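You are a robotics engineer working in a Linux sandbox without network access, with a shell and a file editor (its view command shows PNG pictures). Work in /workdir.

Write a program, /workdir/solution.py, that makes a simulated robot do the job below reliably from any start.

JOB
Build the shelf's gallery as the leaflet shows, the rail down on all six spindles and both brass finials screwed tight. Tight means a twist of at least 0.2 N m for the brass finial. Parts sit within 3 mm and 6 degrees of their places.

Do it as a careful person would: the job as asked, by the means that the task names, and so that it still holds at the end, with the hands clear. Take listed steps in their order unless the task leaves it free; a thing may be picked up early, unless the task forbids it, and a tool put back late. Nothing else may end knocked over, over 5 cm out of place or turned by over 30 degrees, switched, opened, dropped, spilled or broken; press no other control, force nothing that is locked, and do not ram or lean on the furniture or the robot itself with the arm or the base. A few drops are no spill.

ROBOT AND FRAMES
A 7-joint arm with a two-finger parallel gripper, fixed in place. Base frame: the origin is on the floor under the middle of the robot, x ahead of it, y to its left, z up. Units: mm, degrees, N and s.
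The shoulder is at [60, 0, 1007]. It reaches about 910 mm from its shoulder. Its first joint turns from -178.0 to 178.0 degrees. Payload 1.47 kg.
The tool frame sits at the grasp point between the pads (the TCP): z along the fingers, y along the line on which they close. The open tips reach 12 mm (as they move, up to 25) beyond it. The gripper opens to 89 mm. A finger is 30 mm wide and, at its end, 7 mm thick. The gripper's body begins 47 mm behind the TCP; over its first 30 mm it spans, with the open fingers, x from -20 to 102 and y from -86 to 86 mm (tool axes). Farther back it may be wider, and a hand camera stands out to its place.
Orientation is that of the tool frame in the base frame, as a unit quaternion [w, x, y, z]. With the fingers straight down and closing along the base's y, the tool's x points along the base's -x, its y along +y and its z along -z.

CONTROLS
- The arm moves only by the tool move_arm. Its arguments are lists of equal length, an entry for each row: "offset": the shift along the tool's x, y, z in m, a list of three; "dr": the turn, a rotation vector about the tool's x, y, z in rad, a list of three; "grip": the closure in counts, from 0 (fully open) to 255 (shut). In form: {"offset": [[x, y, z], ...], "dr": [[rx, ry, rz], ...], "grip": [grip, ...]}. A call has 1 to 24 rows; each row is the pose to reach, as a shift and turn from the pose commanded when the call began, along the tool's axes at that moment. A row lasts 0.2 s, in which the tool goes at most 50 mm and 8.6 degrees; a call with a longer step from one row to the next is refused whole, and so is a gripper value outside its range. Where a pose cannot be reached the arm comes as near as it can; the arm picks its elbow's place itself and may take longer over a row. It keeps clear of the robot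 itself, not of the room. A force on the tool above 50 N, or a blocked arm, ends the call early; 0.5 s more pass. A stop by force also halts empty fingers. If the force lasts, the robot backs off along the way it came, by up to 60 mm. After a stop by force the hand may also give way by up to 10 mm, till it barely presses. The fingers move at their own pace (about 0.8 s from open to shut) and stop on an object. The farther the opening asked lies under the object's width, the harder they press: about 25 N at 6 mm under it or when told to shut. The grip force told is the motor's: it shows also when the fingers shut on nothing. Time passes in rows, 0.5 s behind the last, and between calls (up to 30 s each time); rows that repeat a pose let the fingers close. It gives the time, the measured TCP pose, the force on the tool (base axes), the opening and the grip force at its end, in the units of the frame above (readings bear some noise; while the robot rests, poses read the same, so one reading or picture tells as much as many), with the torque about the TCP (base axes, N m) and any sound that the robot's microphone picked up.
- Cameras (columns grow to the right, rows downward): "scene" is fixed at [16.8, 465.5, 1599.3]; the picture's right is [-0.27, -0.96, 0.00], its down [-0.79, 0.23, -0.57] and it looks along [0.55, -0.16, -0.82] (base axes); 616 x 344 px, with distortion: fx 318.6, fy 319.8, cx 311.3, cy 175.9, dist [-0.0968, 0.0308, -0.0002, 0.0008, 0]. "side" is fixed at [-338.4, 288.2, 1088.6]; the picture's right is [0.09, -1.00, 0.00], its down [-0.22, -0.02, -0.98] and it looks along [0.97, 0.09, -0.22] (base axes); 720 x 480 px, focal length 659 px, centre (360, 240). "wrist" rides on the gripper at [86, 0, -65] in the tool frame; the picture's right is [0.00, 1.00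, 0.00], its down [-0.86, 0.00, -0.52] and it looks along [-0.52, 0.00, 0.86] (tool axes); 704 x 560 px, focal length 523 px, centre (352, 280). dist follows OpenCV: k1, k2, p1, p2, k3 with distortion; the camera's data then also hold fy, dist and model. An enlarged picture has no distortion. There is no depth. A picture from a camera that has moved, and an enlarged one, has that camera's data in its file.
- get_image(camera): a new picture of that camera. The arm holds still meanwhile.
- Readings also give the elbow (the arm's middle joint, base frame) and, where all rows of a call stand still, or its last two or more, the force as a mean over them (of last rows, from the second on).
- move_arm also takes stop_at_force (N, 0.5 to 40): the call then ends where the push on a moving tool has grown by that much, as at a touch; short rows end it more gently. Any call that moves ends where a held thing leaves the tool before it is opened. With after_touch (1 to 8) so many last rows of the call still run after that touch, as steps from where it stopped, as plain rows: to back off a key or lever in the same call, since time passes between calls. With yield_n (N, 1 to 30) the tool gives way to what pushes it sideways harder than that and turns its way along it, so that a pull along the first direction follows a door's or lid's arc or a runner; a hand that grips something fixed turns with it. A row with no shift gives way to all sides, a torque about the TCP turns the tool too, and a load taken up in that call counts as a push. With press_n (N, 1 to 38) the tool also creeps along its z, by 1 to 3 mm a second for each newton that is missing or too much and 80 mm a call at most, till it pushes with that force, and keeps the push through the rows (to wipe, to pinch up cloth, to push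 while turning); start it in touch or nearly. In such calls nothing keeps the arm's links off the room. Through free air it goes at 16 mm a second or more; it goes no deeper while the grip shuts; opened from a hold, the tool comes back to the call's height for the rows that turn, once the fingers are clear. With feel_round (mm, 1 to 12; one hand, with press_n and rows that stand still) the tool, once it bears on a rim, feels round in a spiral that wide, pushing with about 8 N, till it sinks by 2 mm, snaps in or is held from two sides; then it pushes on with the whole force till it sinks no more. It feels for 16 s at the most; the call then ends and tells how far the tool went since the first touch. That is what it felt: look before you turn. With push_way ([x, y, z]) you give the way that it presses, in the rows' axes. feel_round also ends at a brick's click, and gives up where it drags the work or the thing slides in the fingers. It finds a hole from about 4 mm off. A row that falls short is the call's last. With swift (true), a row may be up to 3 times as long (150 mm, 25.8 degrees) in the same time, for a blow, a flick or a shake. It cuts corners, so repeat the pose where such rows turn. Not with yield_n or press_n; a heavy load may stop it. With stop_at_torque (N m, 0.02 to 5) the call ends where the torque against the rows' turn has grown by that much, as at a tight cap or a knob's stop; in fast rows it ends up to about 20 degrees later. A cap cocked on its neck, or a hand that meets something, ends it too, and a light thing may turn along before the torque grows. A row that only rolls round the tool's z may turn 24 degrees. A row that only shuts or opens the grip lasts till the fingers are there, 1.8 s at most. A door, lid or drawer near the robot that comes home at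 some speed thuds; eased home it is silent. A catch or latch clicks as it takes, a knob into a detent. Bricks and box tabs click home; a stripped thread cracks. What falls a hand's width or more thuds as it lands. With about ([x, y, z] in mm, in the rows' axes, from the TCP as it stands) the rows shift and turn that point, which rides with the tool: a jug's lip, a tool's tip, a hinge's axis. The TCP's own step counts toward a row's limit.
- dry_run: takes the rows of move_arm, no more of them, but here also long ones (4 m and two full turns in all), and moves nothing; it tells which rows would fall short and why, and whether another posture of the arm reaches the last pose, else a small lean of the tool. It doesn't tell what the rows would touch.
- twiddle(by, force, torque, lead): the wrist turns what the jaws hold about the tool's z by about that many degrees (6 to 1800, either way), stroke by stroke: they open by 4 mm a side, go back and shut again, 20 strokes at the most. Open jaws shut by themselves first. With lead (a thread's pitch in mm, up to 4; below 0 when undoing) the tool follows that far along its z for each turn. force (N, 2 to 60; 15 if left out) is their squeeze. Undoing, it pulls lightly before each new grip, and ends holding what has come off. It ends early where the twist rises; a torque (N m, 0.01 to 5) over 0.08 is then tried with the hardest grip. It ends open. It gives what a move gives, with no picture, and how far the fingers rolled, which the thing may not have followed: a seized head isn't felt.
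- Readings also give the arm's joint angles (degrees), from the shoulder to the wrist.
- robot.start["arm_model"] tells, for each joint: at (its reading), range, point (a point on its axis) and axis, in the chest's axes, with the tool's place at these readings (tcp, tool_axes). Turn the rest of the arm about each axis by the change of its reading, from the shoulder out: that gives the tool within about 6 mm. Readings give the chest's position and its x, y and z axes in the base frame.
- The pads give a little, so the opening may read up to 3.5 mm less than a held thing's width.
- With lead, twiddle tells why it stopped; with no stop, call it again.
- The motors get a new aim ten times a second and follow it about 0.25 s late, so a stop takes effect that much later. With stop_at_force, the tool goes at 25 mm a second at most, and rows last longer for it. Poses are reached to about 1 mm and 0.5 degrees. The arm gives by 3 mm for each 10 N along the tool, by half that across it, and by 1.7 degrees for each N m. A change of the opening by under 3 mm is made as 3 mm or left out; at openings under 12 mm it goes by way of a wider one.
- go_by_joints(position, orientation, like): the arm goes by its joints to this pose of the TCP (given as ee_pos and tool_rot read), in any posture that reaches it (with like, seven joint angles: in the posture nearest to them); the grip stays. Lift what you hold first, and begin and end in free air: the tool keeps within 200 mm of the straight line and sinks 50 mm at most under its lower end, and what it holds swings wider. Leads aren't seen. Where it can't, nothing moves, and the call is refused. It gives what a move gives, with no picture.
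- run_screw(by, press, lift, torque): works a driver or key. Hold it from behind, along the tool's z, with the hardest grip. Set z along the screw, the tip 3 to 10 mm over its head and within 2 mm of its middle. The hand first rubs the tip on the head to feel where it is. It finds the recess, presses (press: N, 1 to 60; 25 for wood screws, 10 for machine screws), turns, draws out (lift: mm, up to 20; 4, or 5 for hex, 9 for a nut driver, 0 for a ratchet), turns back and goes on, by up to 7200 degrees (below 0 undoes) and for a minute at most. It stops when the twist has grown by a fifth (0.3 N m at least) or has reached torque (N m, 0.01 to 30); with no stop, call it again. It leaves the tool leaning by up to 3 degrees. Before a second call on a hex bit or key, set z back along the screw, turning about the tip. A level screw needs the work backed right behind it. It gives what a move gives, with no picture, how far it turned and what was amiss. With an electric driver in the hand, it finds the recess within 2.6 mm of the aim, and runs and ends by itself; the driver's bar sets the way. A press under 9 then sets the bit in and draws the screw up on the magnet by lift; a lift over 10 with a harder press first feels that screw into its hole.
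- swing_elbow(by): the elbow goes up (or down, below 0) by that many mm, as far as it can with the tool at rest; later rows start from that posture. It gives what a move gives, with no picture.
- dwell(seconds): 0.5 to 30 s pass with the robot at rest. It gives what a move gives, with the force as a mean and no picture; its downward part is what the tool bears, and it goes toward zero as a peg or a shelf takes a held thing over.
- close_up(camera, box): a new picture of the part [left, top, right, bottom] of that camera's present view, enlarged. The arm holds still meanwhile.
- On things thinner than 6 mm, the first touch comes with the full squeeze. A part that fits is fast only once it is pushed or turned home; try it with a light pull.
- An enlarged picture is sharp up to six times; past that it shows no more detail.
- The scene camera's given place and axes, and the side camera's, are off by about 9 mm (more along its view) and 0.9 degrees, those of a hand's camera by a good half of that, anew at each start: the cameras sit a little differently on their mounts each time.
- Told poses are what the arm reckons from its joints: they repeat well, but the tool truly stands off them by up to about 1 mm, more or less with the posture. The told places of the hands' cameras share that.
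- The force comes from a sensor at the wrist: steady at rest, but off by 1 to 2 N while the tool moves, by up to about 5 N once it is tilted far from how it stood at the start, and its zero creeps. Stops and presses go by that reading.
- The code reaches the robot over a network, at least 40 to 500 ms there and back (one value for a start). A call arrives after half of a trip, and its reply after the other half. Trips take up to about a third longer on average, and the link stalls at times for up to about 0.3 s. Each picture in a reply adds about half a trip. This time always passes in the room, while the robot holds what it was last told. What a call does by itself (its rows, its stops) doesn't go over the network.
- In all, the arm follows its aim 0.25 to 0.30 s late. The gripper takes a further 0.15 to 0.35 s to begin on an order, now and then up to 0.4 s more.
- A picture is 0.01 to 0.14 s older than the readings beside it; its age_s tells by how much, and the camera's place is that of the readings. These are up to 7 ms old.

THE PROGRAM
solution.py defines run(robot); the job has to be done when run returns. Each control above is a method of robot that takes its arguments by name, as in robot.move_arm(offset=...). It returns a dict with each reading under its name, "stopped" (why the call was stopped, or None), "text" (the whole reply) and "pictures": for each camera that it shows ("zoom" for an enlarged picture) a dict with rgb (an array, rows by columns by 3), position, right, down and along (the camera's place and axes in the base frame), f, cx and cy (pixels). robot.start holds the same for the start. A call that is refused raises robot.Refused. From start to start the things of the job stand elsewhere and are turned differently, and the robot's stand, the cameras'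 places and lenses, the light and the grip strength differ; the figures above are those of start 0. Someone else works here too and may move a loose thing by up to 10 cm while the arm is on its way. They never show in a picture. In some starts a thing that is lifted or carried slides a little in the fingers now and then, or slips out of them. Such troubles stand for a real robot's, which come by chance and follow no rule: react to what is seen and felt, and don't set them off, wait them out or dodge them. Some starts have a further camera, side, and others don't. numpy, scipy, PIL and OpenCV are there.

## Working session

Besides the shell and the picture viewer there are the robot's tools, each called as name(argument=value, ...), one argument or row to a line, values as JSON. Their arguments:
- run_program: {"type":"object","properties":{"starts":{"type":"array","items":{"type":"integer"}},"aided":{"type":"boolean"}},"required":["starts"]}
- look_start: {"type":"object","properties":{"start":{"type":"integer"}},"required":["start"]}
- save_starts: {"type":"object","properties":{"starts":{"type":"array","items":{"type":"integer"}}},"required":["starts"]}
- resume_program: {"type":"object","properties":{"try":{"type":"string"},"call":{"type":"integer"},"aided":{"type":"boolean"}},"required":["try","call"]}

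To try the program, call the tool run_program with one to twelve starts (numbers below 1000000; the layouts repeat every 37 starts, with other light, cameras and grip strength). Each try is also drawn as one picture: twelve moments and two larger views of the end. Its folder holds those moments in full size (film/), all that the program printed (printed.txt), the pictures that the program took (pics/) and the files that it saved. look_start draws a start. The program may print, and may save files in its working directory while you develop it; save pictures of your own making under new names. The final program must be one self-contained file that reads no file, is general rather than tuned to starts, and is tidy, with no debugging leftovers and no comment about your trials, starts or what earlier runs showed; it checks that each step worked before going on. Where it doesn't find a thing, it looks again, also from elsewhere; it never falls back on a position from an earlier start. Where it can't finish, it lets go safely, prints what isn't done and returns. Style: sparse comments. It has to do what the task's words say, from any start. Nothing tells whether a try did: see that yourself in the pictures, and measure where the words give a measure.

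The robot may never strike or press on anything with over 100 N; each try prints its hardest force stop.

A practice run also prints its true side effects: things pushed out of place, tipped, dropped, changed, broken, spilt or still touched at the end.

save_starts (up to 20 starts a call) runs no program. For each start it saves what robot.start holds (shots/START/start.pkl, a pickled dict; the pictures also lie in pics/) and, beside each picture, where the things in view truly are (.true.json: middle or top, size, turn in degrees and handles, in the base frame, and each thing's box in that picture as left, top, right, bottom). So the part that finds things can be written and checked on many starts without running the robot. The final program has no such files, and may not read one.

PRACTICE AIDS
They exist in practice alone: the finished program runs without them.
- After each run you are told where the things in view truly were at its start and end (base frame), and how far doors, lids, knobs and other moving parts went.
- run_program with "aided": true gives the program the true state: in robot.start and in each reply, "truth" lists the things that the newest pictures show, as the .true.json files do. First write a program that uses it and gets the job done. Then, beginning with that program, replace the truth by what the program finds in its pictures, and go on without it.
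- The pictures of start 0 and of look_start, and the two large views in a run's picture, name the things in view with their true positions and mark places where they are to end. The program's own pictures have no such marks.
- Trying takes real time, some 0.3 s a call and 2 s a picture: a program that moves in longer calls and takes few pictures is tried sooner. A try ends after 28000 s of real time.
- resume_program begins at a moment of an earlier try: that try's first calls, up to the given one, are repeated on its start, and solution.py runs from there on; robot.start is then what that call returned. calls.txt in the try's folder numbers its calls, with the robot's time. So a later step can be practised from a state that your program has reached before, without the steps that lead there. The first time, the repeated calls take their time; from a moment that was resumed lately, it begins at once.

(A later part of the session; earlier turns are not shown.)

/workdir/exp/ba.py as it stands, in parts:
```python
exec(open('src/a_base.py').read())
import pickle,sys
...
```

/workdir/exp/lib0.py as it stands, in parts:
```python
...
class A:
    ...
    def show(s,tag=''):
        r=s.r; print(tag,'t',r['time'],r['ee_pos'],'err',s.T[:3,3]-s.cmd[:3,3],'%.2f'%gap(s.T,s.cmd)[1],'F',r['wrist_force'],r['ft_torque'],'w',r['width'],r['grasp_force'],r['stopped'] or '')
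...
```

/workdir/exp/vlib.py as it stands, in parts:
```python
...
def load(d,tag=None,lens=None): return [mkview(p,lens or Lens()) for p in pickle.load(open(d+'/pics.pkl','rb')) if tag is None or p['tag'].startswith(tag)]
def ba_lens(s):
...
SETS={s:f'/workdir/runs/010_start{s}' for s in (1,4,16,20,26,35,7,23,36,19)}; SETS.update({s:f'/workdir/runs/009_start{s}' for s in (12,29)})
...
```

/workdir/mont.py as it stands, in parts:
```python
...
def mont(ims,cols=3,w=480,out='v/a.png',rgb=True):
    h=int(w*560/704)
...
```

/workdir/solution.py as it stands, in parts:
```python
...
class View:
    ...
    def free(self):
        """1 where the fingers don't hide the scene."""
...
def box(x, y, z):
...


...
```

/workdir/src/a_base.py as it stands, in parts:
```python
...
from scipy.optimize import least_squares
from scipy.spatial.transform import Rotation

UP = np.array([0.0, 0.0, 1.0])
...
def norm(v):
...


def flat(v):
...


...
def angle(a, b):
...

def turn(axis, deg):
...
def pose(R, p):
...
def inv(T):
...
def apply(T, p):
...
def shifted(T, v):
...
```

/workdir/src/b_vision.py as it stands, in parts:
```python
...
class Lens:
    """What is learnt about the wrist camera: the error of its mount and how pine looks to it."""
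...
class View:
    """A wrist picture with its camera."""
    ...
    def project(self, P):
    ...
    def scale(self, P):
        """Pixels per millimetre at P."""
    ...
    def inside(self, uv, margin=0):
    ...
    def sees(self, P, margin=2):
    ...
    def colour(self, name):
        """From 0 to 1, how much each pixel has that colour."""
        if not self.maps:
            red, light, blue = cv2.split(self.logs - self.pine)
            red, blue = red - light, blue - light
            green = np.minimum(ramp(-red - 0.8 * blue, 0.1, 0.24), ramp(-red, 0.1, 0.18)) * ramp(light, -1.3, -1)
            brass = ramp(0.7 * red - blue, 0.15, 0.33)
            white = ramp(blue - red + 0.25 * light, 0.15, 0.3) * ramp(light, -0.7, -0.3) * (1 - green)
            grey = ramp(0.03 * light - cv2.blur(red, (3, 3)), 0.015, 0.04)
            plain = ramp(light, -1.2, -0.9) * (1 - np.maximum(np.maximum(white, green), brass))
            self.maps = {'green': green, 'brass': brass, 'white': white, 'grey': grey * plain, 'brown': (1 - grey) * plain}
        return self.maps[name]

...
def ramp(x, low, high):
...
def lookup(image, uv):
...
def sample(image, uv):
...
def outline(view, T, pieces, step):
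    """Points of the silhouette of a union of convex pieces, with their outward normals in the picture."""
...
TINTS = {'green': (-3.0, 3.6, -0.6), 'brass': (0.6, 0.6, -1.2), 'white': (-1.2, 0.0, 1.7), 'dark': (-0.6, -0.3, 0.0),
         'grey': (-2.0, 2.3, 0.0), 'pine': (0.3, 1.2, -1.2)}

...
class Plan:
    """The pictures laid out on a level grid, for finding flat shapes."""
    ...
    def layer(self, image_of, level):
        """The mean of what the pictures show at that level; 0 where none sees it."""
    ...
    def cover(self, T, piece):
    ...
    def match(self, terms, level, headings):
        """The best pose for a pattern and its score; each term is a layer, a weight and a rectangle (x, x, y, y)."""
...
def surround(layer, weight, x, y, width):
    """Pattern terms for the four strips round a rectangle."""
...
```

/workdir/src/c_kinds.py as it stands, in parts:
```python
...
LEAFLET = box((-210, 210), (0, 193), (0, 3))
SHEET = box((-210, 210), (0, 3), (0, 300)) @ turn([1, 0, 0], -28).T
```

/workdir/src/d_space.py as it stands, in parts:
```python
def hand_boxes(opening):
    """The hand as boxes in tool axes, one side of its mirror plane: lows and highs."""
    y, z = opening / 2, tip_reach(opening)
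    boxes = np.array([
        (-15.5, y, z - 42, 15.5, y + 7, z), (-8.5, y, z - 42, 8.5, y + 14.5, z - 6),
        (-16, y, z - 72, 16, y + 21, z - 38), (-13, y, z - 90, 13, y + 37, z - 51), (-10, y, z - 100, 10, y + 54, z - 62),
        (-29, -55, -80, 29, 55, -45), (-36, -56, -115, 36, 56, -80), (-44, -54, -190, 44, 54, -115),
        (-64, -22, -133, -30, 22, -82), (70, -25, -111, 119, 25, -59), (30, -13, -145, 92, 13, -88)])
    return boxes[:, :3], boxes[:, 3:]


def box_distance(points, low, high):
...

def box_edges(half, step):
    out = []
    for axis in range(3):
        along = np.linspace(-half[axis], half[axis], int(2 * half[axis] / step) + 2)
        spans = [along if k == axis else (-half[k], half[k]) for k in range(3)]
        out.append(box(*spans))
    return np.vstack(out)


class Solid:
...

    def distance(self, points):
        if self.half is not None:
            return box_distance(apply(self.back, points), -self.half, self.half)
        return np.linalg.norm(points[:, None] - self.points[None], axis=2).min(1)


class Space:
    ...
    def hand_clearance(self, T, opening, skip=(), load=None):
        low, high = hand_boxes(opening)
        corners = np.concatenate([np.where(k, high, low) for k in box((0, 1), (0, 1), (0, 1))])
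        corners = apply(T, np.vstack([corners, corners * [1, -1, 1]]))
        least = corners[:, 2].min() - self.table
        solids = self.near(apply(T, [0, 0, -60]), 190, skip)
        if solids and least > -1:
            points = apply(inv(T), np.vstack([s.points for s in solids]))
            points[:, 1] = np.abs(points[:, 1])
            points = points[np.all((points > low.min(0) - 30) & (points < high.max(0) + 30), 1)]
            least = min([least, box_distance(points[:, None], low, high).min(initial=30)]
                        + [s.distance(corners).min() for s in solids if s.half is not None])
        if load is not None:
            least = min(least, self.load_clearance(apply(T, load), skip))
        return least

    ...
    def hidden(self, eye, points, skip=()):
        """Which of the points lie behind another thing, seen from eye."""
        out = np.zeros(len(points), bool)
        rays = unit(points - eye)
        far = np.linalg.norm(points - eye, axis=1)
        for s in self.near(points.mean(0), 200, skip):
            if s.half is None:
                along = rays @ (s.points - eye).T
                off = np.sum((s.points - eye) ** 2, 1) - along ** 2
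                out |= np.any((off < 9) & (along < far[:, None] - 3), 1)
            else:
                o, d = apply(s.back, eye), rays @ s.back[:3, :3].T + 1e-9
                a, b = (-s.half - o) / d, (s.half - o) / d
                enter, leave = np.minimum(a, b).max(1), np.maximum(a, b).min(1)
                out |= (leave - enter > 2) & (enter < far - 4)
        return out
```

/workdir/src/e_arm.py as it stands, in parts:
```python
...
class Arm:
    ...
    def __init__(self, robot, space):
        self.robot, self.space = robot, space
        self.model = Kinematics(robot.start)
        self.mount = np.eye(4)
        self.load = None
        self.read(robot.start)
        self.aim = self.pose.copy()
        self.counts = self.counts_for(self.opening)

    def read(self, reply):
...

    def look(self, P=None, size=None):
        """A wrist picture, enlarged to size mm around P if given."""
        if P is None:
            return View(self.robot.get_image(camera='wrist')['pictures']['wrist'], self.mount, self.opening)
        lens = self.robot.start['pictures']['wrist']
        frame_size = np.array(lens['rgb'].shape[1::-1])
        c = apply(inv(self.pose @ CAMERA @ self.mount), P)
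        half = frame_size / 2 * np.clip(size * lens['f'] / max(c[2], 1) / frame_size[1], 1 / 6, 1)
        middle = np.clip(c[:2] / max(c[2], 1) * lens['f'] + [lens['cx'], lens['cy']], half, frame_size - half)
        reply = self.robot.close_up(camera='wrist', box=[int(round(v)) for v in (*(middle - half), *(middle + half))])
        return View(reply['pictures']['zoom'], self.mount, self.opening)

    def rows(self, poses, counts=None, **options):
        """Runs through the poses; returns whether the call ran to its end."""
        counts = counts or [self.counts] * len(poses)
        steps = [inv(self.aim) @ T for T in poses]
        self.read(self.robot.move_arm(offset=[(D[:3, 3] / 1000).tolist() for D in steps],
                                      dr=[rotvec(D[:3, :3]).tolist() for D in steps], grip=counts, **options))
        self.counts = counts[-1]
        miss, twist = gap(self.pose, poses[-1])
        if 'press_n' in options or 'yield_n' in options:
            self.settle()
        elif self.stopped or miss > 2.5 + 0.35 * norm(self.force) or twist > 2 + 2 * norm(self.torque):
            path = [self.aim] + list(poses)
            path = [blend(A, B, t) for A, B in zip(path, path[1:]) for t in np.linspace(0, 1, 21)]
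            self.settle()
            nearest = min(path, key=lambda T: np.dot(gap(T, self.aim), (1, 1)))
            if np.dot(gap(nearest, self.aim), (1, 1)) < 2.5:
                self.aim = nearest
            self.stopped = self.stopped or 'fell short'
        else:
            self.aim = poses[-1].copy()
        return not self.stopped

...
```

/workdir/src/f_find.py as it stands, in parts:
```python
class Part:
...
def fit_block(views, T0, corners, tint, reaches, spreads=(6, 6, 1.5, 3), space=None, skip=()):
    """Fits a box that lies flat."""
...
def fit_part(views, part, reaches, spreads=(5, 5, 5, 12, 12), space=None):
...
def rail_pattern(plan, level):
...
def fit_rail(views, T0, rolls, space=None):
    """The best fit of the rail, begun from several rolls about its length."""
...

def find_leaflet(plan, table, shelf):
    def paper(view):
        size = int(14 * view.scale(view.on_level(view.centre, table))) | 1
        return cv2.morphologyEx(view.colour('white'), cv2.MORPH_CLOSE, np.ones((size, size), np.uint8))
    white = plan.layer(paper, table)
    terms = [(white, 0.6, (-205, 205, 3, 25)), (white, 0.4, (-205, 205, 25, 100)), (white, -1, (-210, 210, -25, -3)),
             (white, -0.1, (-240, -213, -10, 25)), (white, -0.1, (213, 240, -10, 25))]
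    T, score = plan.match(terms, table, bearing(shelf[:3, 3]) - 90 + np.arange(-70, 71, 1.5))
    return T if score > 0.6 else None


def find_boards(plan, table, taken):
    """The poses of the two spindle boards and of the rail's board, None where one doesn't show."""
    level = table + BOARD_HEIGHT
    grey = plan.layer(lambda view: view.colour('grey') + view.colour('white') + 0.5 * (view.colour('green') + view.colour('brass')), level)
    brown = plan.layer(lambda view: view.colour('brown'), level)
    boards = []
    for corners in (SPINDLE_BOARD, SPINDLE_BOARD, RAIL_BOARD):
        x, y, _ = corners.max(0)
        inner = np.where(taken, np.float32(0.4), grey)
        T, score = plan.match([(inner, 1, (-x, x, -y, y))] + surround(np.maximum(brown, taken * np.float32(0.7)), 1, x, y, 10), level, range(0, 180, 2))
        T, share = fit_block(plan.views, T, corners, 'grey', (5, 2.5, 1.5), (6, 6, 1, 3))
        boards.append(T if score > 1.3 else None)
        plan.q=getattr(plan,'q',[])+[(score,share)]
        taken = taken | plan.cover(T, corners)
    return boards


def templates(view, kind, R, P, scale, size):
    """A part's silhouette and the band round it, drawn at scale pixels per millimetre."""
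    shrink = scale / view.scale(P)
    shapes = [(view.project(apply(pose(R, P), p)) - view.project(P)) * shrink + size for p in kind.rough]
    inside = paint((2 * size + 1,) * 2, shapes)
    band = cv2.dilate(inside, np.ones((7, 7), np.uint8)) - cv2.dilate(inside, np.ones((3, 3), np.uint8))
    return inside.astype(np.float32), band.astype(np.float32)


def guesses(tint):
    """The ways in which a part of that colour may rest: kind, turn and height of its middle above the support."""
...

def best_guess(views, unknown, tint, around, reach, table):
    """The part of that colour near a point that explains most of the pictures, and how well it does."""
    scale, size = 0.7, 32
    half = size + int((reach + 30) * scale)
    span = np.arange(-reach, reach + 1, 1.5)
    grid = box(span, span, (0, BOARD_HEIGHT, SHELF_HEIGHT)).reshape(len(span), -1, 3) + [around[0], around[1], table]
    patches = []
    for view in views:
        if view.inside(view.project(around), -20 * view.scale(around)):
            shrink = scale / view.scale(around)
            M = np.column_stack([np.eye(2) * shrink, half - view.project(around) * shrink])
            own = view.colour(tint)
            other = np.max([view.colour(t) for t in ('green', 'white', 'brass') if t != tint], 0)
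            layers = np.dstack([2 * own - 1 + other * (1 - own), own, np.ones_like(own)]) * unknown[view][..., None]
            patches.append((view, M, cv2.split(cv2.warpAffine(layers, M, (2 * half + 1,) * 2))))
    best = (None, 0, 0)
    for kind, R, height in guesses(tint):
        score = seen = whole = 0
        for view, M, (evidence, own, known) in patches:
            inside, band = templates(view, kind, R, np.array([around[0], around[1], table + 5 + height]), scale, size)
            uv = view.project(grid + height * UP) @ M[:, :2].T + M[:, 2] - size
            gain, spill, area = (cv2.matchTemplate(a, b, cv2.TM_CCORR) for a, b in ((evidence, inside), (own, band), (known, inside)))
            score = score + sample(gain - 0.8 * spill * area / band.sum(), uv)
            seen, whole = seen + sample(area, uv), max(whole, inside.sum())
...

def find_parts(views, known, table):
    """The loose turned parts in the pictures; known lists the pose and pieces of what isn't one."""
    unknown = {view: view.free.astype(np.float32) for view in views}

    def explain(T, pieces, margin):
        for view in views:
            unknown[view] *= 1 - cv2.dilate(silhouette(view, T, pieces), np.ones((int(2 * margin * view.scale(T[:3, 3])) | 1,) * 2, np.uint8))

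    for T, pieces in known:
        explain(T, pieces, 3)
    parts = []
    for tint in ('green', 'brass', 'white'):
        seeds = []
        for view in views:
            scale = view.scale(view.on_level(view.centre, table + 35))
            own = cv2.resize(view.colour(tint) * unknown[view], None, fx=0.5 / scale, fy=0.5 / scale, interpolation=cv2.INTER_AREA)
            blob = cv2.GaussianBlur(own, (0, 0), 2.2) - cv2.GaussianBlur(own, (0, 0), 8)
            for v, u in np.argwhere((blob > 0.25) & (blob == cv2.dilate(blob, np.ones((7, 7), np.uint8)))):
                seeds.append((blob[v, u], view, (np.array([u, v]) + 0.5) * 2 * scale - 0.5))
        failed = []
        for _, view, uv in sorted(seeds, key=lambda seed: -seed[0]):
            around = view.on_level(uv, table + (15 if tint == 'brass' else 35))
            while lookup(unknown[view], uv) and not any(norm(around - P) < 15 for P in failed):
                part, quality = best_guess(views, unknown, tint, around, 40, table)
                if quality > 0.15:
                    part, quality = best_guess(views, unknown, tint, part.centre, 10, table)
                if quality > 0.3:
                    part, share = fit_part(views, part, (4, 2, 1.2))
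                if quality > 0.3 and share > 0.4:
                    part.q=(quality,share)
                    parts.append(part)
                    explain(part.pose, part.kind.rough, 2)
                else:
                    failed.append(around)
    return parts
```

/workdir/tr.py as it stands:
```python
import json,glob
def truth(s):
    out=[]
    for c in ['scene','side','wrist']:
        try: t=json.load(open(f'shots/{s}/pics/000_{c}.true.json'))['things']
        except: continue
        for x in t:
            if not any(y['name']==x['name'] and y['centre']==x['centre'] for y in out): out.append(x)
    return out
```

View /workdir/v/a.png

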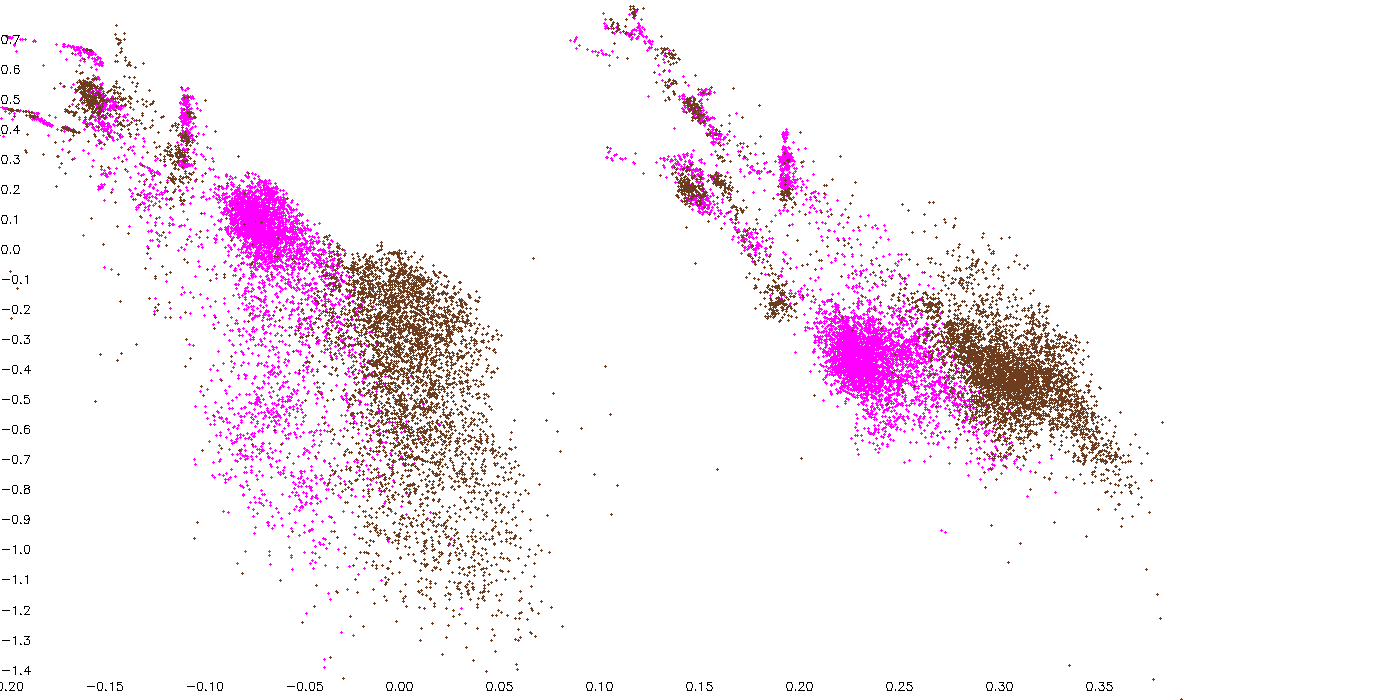

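```bash
cd /workdir; python3 - <<'E'
s=open('src/b_vision.py').read()
s=s.replace("grey = ramp(0.03 * light - cv2.blur(red, (3, 3)), 0.015, 0.04)","grey = ramp(-cv2.blur(red + 0.4 * blue, (3, 3)), 0.002, 0.024)")
s=s.replace('''            white = ramp(blue''','''            gleam = ramp(light, 0.15, 0.3) * ramp(red - blue, -0.4, -0.25)
            brass = np.maximum(brass, gleam * cv2.morphologyEx(brass, cv2.MORPH_CLOSE, np.ones((21, 21), np.uint8)))
            white = ramp(blue''').replace("ramp(light, -0.7, -0.3) * (1 - green)","ramp(light, -0.7, -0.3) * (1 - np.maximum(green, brass))")
s=s.replace("'grey': (-2.0, 2.3, 0.0)","'grey': (-3.0, 4.5, -1.2)")
open('src/b_vision.py','w').write(s)
s=open('src/f_find.py').read()
s=s.replace('''def find_leaflet(''','''def find_table(plan, table):
    """The outline of as much of the table's top as the pictures show."""
    brown = cv2.blur(plan.layer(lambda view: view.colour('brown'), table), (7, 7)) > 0.5
    brown = cv2.morphologyEx(brown.astype(np.uint8), cv2.MORPH_OPEN, np.ones((7, 7), np.uint8))
    _, labels, stats, _ = cv2.connectedComponentsWithStats(brown)
    large = (stats[:, 4] * plan.CELL ** 2 > 20000)[labels] & (brown > 0)
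    return cv2.boxPoints(cv2.minAreaRect(plan.grid[large][:, :2].astype(np.float32)))


def within(outline, P):
    """How far a point lies inside an outline."""
    return cv2.pointPolygonTest(outline, (float(P[0]), float(P[1])), True)


def find_leaflet(''')
s=s.replace("def find_boards(plan, table, taken):","def find_boards(plan, table, taken, top):")
s=s.replace("inner = np.where(taken, np.float32(0.4), grey)","inner = np.where(taken, np.float32(0.5), grey) * on_table")
s=s.replace("    boards = []\n","    on_table = plan.cover(np.eye(4), np.column_stack([top, np.zeros(4)]))\n    brown = np.maximum(brown, np.float32(0.6) * (1 - on_table))\n    boards = []\n")
s=s.replace("def best_guess(views, unknown, tint, around, reach, table):","def best_guess(layers, tint, around, reach, table):")
a=s.index("    for view in views:\n        if view.inside(view.project(around), -20"); b=s.index("    best = (None, 0, 0)")
s=s[:a]+'''    for view, (evidence, own, unknown) in layers.items():
        if view.inside(view.project(around), -20 * view.scale(around)):
            shrink = scale / view.scale(around)
            M = np.column_stack([np.eye(2) * shrink, half - view.project(around) * shrink])
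            evidence, own, unknown = (cv2.warpAffine(a, M, (2 * half + 1,) * 2) for a in (evidence, own, unknown))
            patches.append((view, M, (evidence * unknown, own * unknown, unknown)))
'''+s[b:]
s=s.replace("def find_parts(views, known, table):","def find_parts(views, known, table, top):")
s=s.replace('''        seeds = []
        for view in views:
''','''        seeds, layers = [], {}
        for view in views:
            own = view.colour(tint)
            other = np.max([view.colour(t) for t in ('green', 'brass', 'white') if t != tint], 0)
            layers[view] = (2 * own - 1 + other * (1 - own), own, unknown[view])
''').replace("own = cv2.resize(view.colour(tint) * unknown[view]","own = cv2.resize(own * unknown[view]")
s=s.replace("best_guess(views, unknown, tint","best_guess(layers, tint")
s=s.replace("while lookup(unknown[view], uv) and not","while lookup(unknown[view], uv) and within(top, around) > -25 and not").replace("if quality > 0.3 and share > 0.4:","if quality > 0.3 and share > 0.4 and within(top, part.centre) > -5:")
open('src/f_find.py','w').write(s)
E
cat > exp/t_survey.py <<'E'
exec(open('exp/vlib.py').read())
for s,d in list(SETS.items())[:10]:
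    L,S=ba_lens(s); V=load(d,'survey',L); t=truth(s); table=S[2,3]-22; t0=time.time()
    plan=Plan(V,table); lf=find_leaflet(plan,table,S); top=find_table(plan,table)
    R,sc=plan.match(rail_pattern(plan,table+16),table+16,range(0,180,1)); t1=time.time()
    R,sh=fit_rail(V,R,(0,45,90,135)); t2=time.time()
    taken=plan.cover(S,SHELF)|plan.cover(R,RAIL*[1,1.2,1])|(plan.cover(lf,LEAFLET*[1.3,2,1]) if lf is not None else 0)
    B=find_boards(plan,table,taken,top); t3=time.time()
    tb=[x for x in t if 'board' in x['name'] and 'pine' not in x['name']]
    print(s,'boards',np.array(plan.q).ravel(),[None if b is None else round(min(norm(flat(b[:3,3]-x['centre'])) for x in tb),1) for b in B],top.round().ravel())
    known=[(R,[RAIL])]+[(shifted(S,apply(S,SLOTS[k])-S[:3,3]),ROD.rough) for k in (0,7)]+([(lf,[SHEET,LEAFLET])] if lf is not None else [])
    P=find_parts(V,known,table,top); t4=time.time()
    o=[]
    for p in P:
        c=apply(p.pose,[0,0,-3.15 if p.kind is FINIAL else 0]); x=min(t,key=lambda x:norm(c-x['centre'])); e=norm(c-x['centre']); tl=angle(p.axis,UP); tl=min(tl,180-tl) if p.kind.reversible else tl
        if e>3.5 or abs(tl-x['tilt'])>5 or p.q[0]<.45 or p.q[1]<.6: o.append('%s%s %.1f/%.0f(%.2f %.2f)'%(p.kind.name[0],'' if p.kind.name.split()[0] in x['name'] else '!!',e,tl-x['tilt'],*p.q)+(str(c.round()) if e>20 else ''))
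    print('   ',len(P),' '.join(o),'t %.1f'%(t4-t3))
E
python3 exp/t_survey.py
```

```text
1 boards [1.74 0.7  1.71 0.63 1.49 0.07] [417.4, 396.9, 193.2] [ -86.  621.  761. -226. 1173.  185.  325. 1033.]
    10  t 4.8
4 boards [1.83 0.78 1.76 0.6  1.72 0.68] [1.9, 362.7, 1.4] [ -49.  585.  798. -261. 1225.  167.  379. 1013.]
    10 g 10.6/1(0.66 0.81) w 2.1/0(0.39 0.81) t 8.0
16 boards [1.68 0.72 1.66 0.76 1.53 0.72] [394.4, 329.8, 1.1] [-156.  622.  692. -226. 1137.  219.  289. 1067.]
    10 f 0.9/0(0.41 0.60) f 0.8/2(0.50 0.54) t 7.7
20 boards [1.79 0.84 1.78 0.71 1.59 0.53] [345.6, 1.1, 1.8] [-160.  691.  693. -156. 1098.  252.  245. 1099.]
    10 f 2.1/-2(0.44 0.80) f 1.4/-0(0.41 0.67) t 7.2
26 boards [1.87 0.74 1.8  0.71 1.66 0.46] [2.3, 290.9, 1.7] [-119.  584.  728. -262. 1198.  208.  351. 1054.]
    10  t 5.7
35 boards [1.6  0.72 1.42 0.72 1.49 0.05] [0.6, 0.6, 199.3] [-120.  589.  728. -260. 1173.  185.  325. 1034.]
    10 f 1.1/1(0.43 0.68) t 6.5
7 boards [1.8  0.67 1.71 0.72 1.59 0.51] [1.7, 333.2, 1.8] [-157.  552.  690. -294. 1130.  146.  283.  992.]
    10 f 1.3/-137(0.58 0.52) t 8.4
23 boards [1.75 0.76 1.74 0.77 1.53 0.65] [0.4, 341.0, 1.2] [-119.  660.  726. -192. 1132.  211.  287. 1063.]
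    10 w!! 261.1/5(0.45 0.51)[ 785. -140.  778.] t 6.6
36 boards [1.79 0.73 1.75 0.76 1.77 0.77] [1.7, 342.3, 1.4] [-118.  657.  725. -194. 1133.  211.  290. 1061.]
    11 w!! 257.8/2(0.50 0.47)[ 779. -139.  799.] t 7.8
19 boards [1.7  0.73 1.68 0.68 1.74 0.5 ] [394.7, 2.1, 2.0] [-154.  624.  693. -223. 1112.  195.  264. 1043.]
    10 g 3.5/0(0.65 0.66) f 2.2/0(0.65 0.59) f 2.7/-0(0.59 0.52) t 11.2
```

```bash
cd /workdir; cat > /tmp/t.py <<'E'
exec(open('exp/vlib.py').read())
ims=[]
for s in (1,35,36,23,16,26):
    L,S=ba_lens(s); V=load(SETS[s],'survey',L); table=S[2,3]-22
    plan=Plan(V,table)
    im=np.dstack([plan.layer(lambda v:v.colour(c),table+9) for c in ('brown','white','grey')])
    ims.append((im*255).astype(np.uint8)[70:-110,90:-100])
mont(ims,3,600)
E
python3 /tmp/t.py
```

```text
(no output)
```

View /workdir/v/a.png

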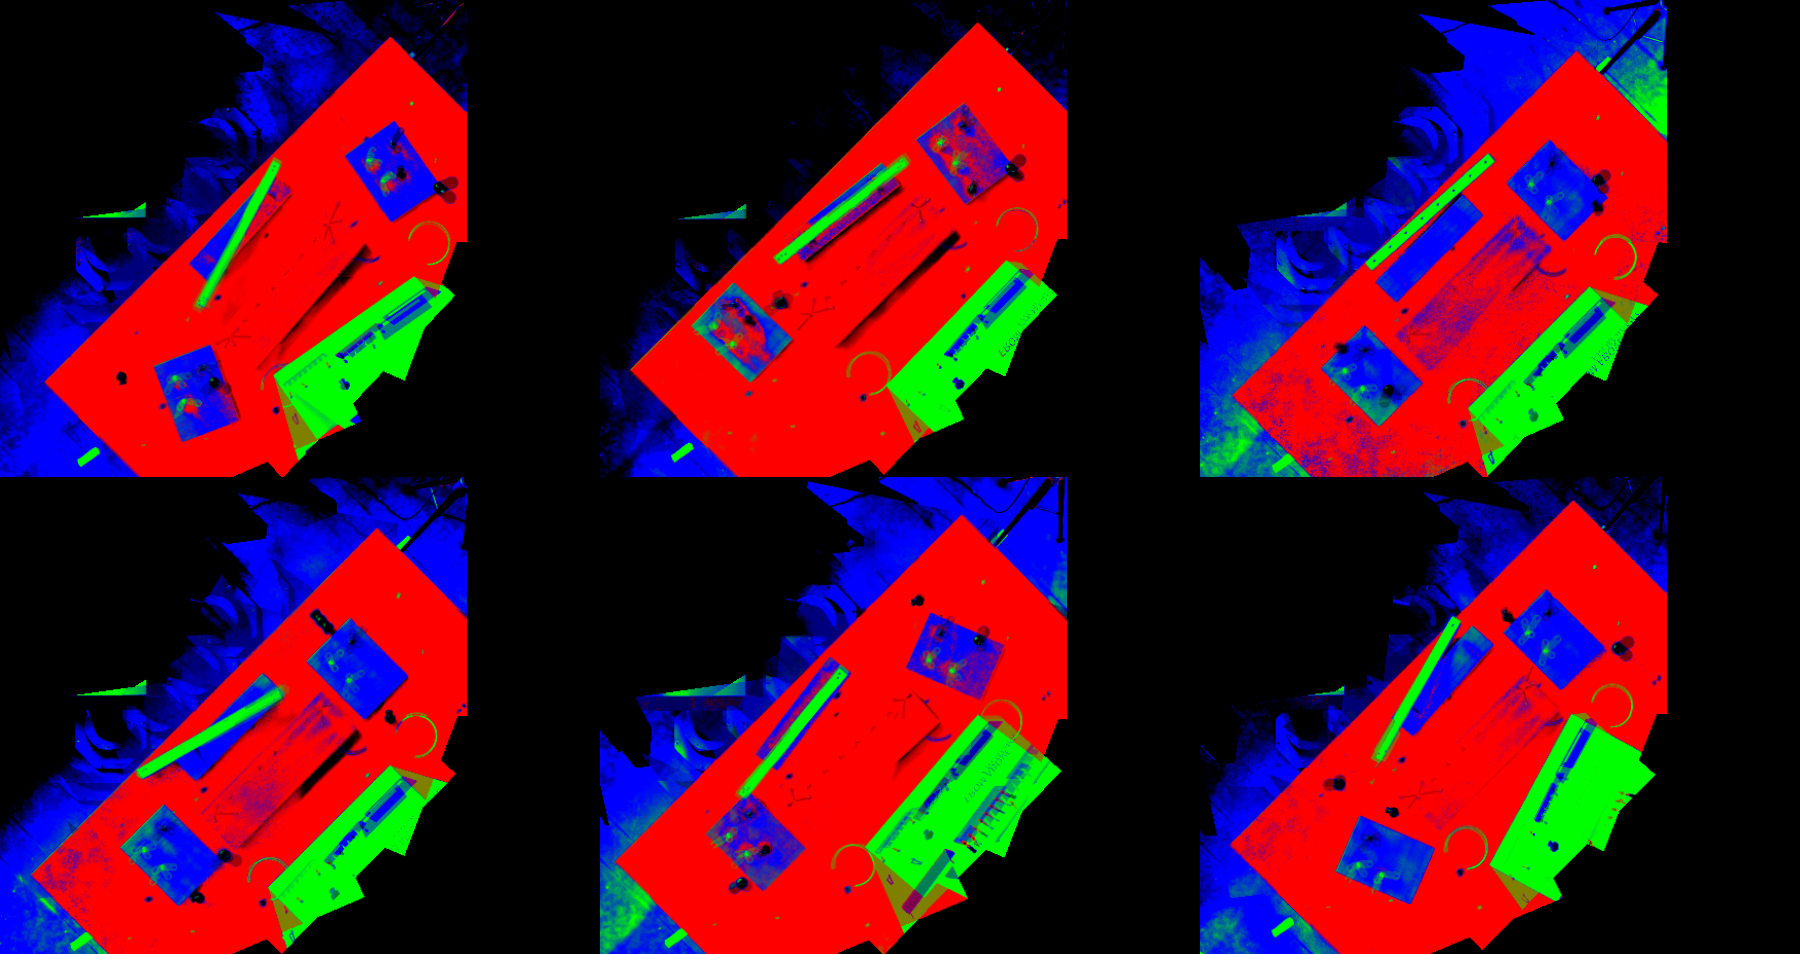

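```bash
cd /workdir; python3 - <<'E'
s=open('src/b_vision.py').read()
s=s.replace("grey = ramp(-cv2.blur(red + 0.4 * blue, (3, 3)), 0.002, 0.024)","grey = ramp(-cv2.blur(red + 0.3 * blue, (3, 3)), -0.03, 0.06)")
open('src/b_vision.py','w').write(s)
s=open('src/f_find.py').read()
a=s.index("def find_boards"); b=s.index("def templates")
s=s[:a]+'''def find_boards(plan, table, taken, rail):
    """The boards that show, as corners and pose; taken is where none can lie, rail where one may be hidden."""
    level = table + BOARD_HEIGHT
    grey = plan.layer(lambda view: view.colour('grey') + 0.8 * view.colour('white'), level)
    boards = []
    for corners in (SPINDLE_BOARD, SPINDLE_BOARD, RAIL_BOARD):
        x, y, _ = corners.max(0)
        inner = np.where(rail, 0.6, grey * (1 - taken)).astype(np.float32)
        outer = np.where(rail | taken, 0.3, grey).astype(np.float32)
        T, score = plan.match([(inner, 1, (-x, x, -y, y))] + surround(outer, -1, x, y, 12), level, range(0, 180, 2))
        T, share = fit_block(plan.views, T, corners, 'grey', (5, 2.5, 1.5), (6, 6, 1, 3))
        plan.q=getattr(plan,'q',[])+[(score,share)]
        if score > 0.1 and share > 0.25:
            boards.append((corners, T))
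            taken = taken | plan.cover(T, corners)
    return boards


'''+s[b:]
s=s.replace("(7, 7)) > 0.5","(7, 7)) > 0.45")
open('src/f_find.py','w').write(s)
s=open('exp/t_survey.py').read()
s=s.replace("plan.cover(R,RAIL*[1,1.2,1])|","(1-plan.cover(np.eye(4),np.column_stack([top,np.zeros(4)])))|").replace("find_boards(plan,table,taken,top)","[b for _,b in find_boards(plan,table,taken,plan.cover(R,RAIL*[1,1.3,1]))]")
open('exp/t_survey.py','w').write(s)
E
python3 exp/t_survey.py | cut -c1-150
cat > /tmp/t.py <<'E'
exec(open('exp/vlib.py').read())
s=23;L,S=ba_lens(s); V=load(SETS[s],'survey',L); table=S[2,3]-22
for c in ([757,274,752.],[291,712,752.]):
  for v in V:
    if v.inside(v.project(c),-20): print(c,v.project(c),v.sees(np.array(c)))
  for tint in ['brass']:
    layers={v:(2*v.colour(tint)-1,v.colour(tint),v.free.astype(np.float32)) for v in V}
    p,q=best_guess(layers,tint,np.array(c),10,table); print(p.centre,q,fit_part(V,p,(4,2,1.2))[1])
E
python3 /tmp/t.py
```

```text
1 boards [0.55 0.7  0.49 0.63 0.44 0.63] [417.4, 396.9, 2.0] [ -86.  621.  761. -226. 1173.  185.  325. 1033.]
    10  t 4.8
4 boards [0.53 0.6  0.5  0.78 0.5  0.68] [362.7, 1.9, 1.4] [ -47.  587.  798. -258. 1223.  167.  378. 1012.]
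    10 g 10.6/1(0.66 0.81) w 2.1/0(0.39 0.81) t 7.8
16 boards [0.52 0.72 0.51 0.75 0.47 0.72] [394.4, 329.8, 1.1] [-155.  621.  692. -226. 1168.  251.  322. 1097.]
    10 f 0.9/0(0.41 0.60) f 0.8/2(0.50 0.54) t 7.3
20 boards [0.61 0.84 0.61 0.71 0.54 0.54] [345.6, 1.1, 1.8] [-156.  692.  691. -156. 1135.  288.  287. 1136.]
    10 f 2.1/-2(0.44 0.80) f 1.4/-0(0.41 0.67) t 7.0
26 boards [0.6  0.74 0.58 0.71 0.53 0.47] [2.3, 290.9, 1.7] [-119.  584.  728. -262. 1194.  204.  348. 1050.]
    10  t 5.2
35 boards [0.58 0.72 0.51 0.71 0.47 0.77] [0.6, 329.0, 2.1] [-120.  589.  728. -260. 1175.  186.  326. 1035.]
    10 f 1.1/1(0.43 0.68) t 6.1
7 boards [0.53 0.67 0.51 0.72 0.42 0.51] [1.7, 333.2, 1.8] [-153.  554.  692. -291. 1127.  144.  282.  988.]
    10 f 1.3/-137(0.58 0.52) t 8.3
23 boards [0.59 0.77 0.58 0.76 0.44 0.66] [341.0, 0.4, 1.3] [-117.  660.  724. -191. 1126.  205.  284. 1057.]
    9  t 6.6
36 boards [0.55 0.76 0.53 0.73 0.64 0.78] [342.3, 1.7, 1.5] [-115.  654.  729. -190. 1130.  211.  286. 1055.]
    11 w!! 257.8/2(0.50 0.47)[ 779. -139.  799.] t 8.2
19 boards [0.49 0.73 0.43 0.68 0.51 0.5 ] [394.7, 2.1, 2.0] [-152.  624.  693. -221. 1107.  193.  262. 1038.]
    10 g 3.5/0(0.65 0.66) f 2.2/0(0.65 0.59) f 2.7/-0(0.59 0.52) t 11.8
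[757, 274, 752.0] [698.03 241.08] True
[757, 274, 752.0] [348.36 173.93] True
[757, 274, 752.0] [ -5.14 246.94] False
[756.   277.5  752.93] 0.6732556 0.6810810810810811
[291, 712, 752.0] [624.82 216.74] True
[291, 712, 752.0] [272.04 178.97] True
[285.5  708.   752.93] 0.645038 0.4075829383886256
```

```bash
cd /workdir; python3 - <<'E'
s=open('src/f_find.py').read()
a=s.index("    best = (None, 0, 0)"); b=s.index("def find_parts")
s=s[:a]+'''    found = []
    for kind, R, height in guesses(tint) if patches else ():
        score = seen = whole = 0
        for view, M, (evidence, own, known) in patches:
            inside, band = templates(view, kind, R, np.array([around[0], around[1], table + 5 + height]), scale, size)
            uv = view.project(grid + height * UP) @ M[:, :2].T + M[:, 2] - size
            gain, spill, area = (cv2.matchTemplate(a, b, cv2.TM_CCORR) for a, b in ((evidence, inside), (own, band), (known, inside)))
            score = score + sample(gain - 0.8 * spill * area / band.sum(), uv)
            seen, whole = seen + sample(area, uv), max(whole, inside.sum())
        i = np.unravel_index(np.argmax(score), grid.shape[:2])
        found.append((score[i], Part(kind, pose(R, grid[i] + height * UP)), score[i] / max(seen[i], whole)))
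    found.sort(key=lambda f: -f[0])
    return [(part, quality) for score, part, quality in found[:8] if score > 0.7 * found[0][0] and quality > 0.15]


def identify(views, layers, tint, around, table, space):
    """The part of that colour near a point, or None."""
    options = best_guesses(layers, tint, around, 40, table)
    options = options and best_guesses(layers, tint, options[0][0].centre, 10, table)
    fits = [(*fit_part(views, part, (4, 2, 1.2), space=space), quality) for part, quality in options if quality > 0.3]
    if fits:
        part, share, quality = max(fits, key=lambda f: f[1] + 0.3 * f[2])
        part.q=(quality,share)
        if share > 0.5 or share > 0.35 and quality > 0.55:
            return part


'''+s[b:]
s=s.replace('''def best_guess(layers, tint, around, reach, table):
    """The part of that colour near a point that explains most of the pictures, and how well it does."""''','''def best_guesses(layers, tint, around, reach, table):
    """The parts of that colour near a point that explain most of the pictures, and how well they do."""''')
a=s.index("                part, quality = best_guess(layers, tint, around, 40"); b=s.index("                    parts.append(part)")
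s=s[:a]+'''                part = identify(views, layers, tint, around, table, space)
                if part and within(top, part.centre) > -5 and all(norm(part.centre - p.centre) > 10 for p in parts):
'''+s[b:]
s=s.replace("def find_parts(views, known, table, top):","def find_parts(views, known, table, top, space=None):")
open('src/f_find.py','w').write(s)

s=open('src/d_space.py').read()
s=s.replace("(-15.5, y, z - 42, 15.5, y + 7, z), (-8.5, y, z - 42, 8.5, y + 14.5, z - 6),","(-15.2, y, z - 42, 15.2, y + 7, z), (-8.5, y, z - 42, 8.5, y + 14, z - 7),")
a=s.index("def box_edges"); b=s.index("    def distance(self, points)")
s=s[:a]+'''def box_edges(corners, step):
    low, high = corners.min(0), corners.max(0)
    spans = [np.linspace(a, b, int((b - a) / step) + 2) for a, b in zip(low, high)]
    return np.vstack([box(*[spans[k] if k == axis else (low[k], high[k]) for k in range(3)]) for axis in range(3)])


class Solid:
    """An obstacle: a box, given by its corners, or else points on its outside."""

    def __init__(self, T, points):
        self.bounds = (points.min(0), points.max(0)) if len(points) == 8 else None
        self.points = apply(T, box_edges(points, 5) if self.bounds else points)
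        self.back = inv(T)
        self.middle = (self.points.min(0) + self.points.max(0)) / 2
        self.radius = np.linalg.norm(self.points - self.middle, axis=1).max()

'''+s[b:]
s=s.replace("if self.half is not None:\n            return box_distance(apply(self.back, points), -self.half, self.half)","if self.bounds:\n            return box_distance(apply(self.back, points), *self.bounds)")
s=s.replace("return np.linalg.norm(points[:, None] - self.points[None], axis=2).min(1)","return cdist(points, self.points).min(1)")
s=s.replace("if s.half is not None","if s.bounds").replace("if s.half is None:","if not s.bounds:").replace("a, b = (-s.half - o) / d, (s.half - o) / d","a, b = (s.bounds[0] - o) / d, (s.bounds[1] - o) / d")
open('src/d_space.py','w').write(s)
s=open('src/a_base.py').read()
s=s.replace("from scipy.spatial.transform","from scipy.spatial.distance import cdist\nfrom scipy.spatial.transform")
open('src/a_base.py','w').write(s)
s=open('src/c_kinds.py').read()
s=s.replace("SHEET = box((-210, 210), (0, 3), (0, 300)) @ turn([1, 0, 0], -28).T","SHEET = box((-210, 210), (0, 3), (0, 300))\nSHEET_LEAN = pose(turn([1, 0, 0], -28), [0, 0, 0])")
open('src/c_kinds.py','w').write(s)
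s=open('exp/t_survey.py').read()
s=s.replace("[(lf,[SHEET,LEAFLET])]","[(lf@SHEET_LEAN,[SHEET]),(lf,[LEAFLET])]")
open('exp/t_survey.py','w').write(s)

s=open('src/e_arm.py').read()
a=s.index("    def look(self"); b=s.index("    def rows(self")
s=s[:a]+'''    def look(self):
        return View(self.robot.get_image(camera='wrist')['pictures']['wrist'], self.lens, self.opening)

'''+s[b:]
s=s.replace("self.mount = np.eye(4)","self.lens = Lens()").replace("self.mount","self.lens.mount")
open('src/e_arm.py','w').write(s)
E
python3 exp/t_survey.py | grep -v boards| cut -c1-150
```

```text
    10  t 5.1
    10 g 10.6/1(0.66 0.81) w 2.1/0(0.39 0.81) t 8.8
    10 f 1.0/-2(0.39 0.63) f 0.8/2(0.50 0.54) t 8.6
    10 f 2.1/-2(0.44 0.80) f 1.4/-0(0.41 0.67) t 8.2
    10  t 5.7
    10 f 0.9/1(0.44 0.85) f 1.1/1(0.43 0.68) t 6.9
    10 f 1.5/-5(0.50 0.55) t 10.3
    11 p!! 306.2/12(0.64 0.39)[979.  64. 759.] f 2.4/12(0.64 0.46) t 7.8
    11 p 215.8/89(0.58 0.36)[982.  59. 759.] t 10.3
    10 g 3.5/0(0.65 0.66) f 2.2/0(0.65 0.59) f 2.7/-0(0.59 0.52) t 16.8
```

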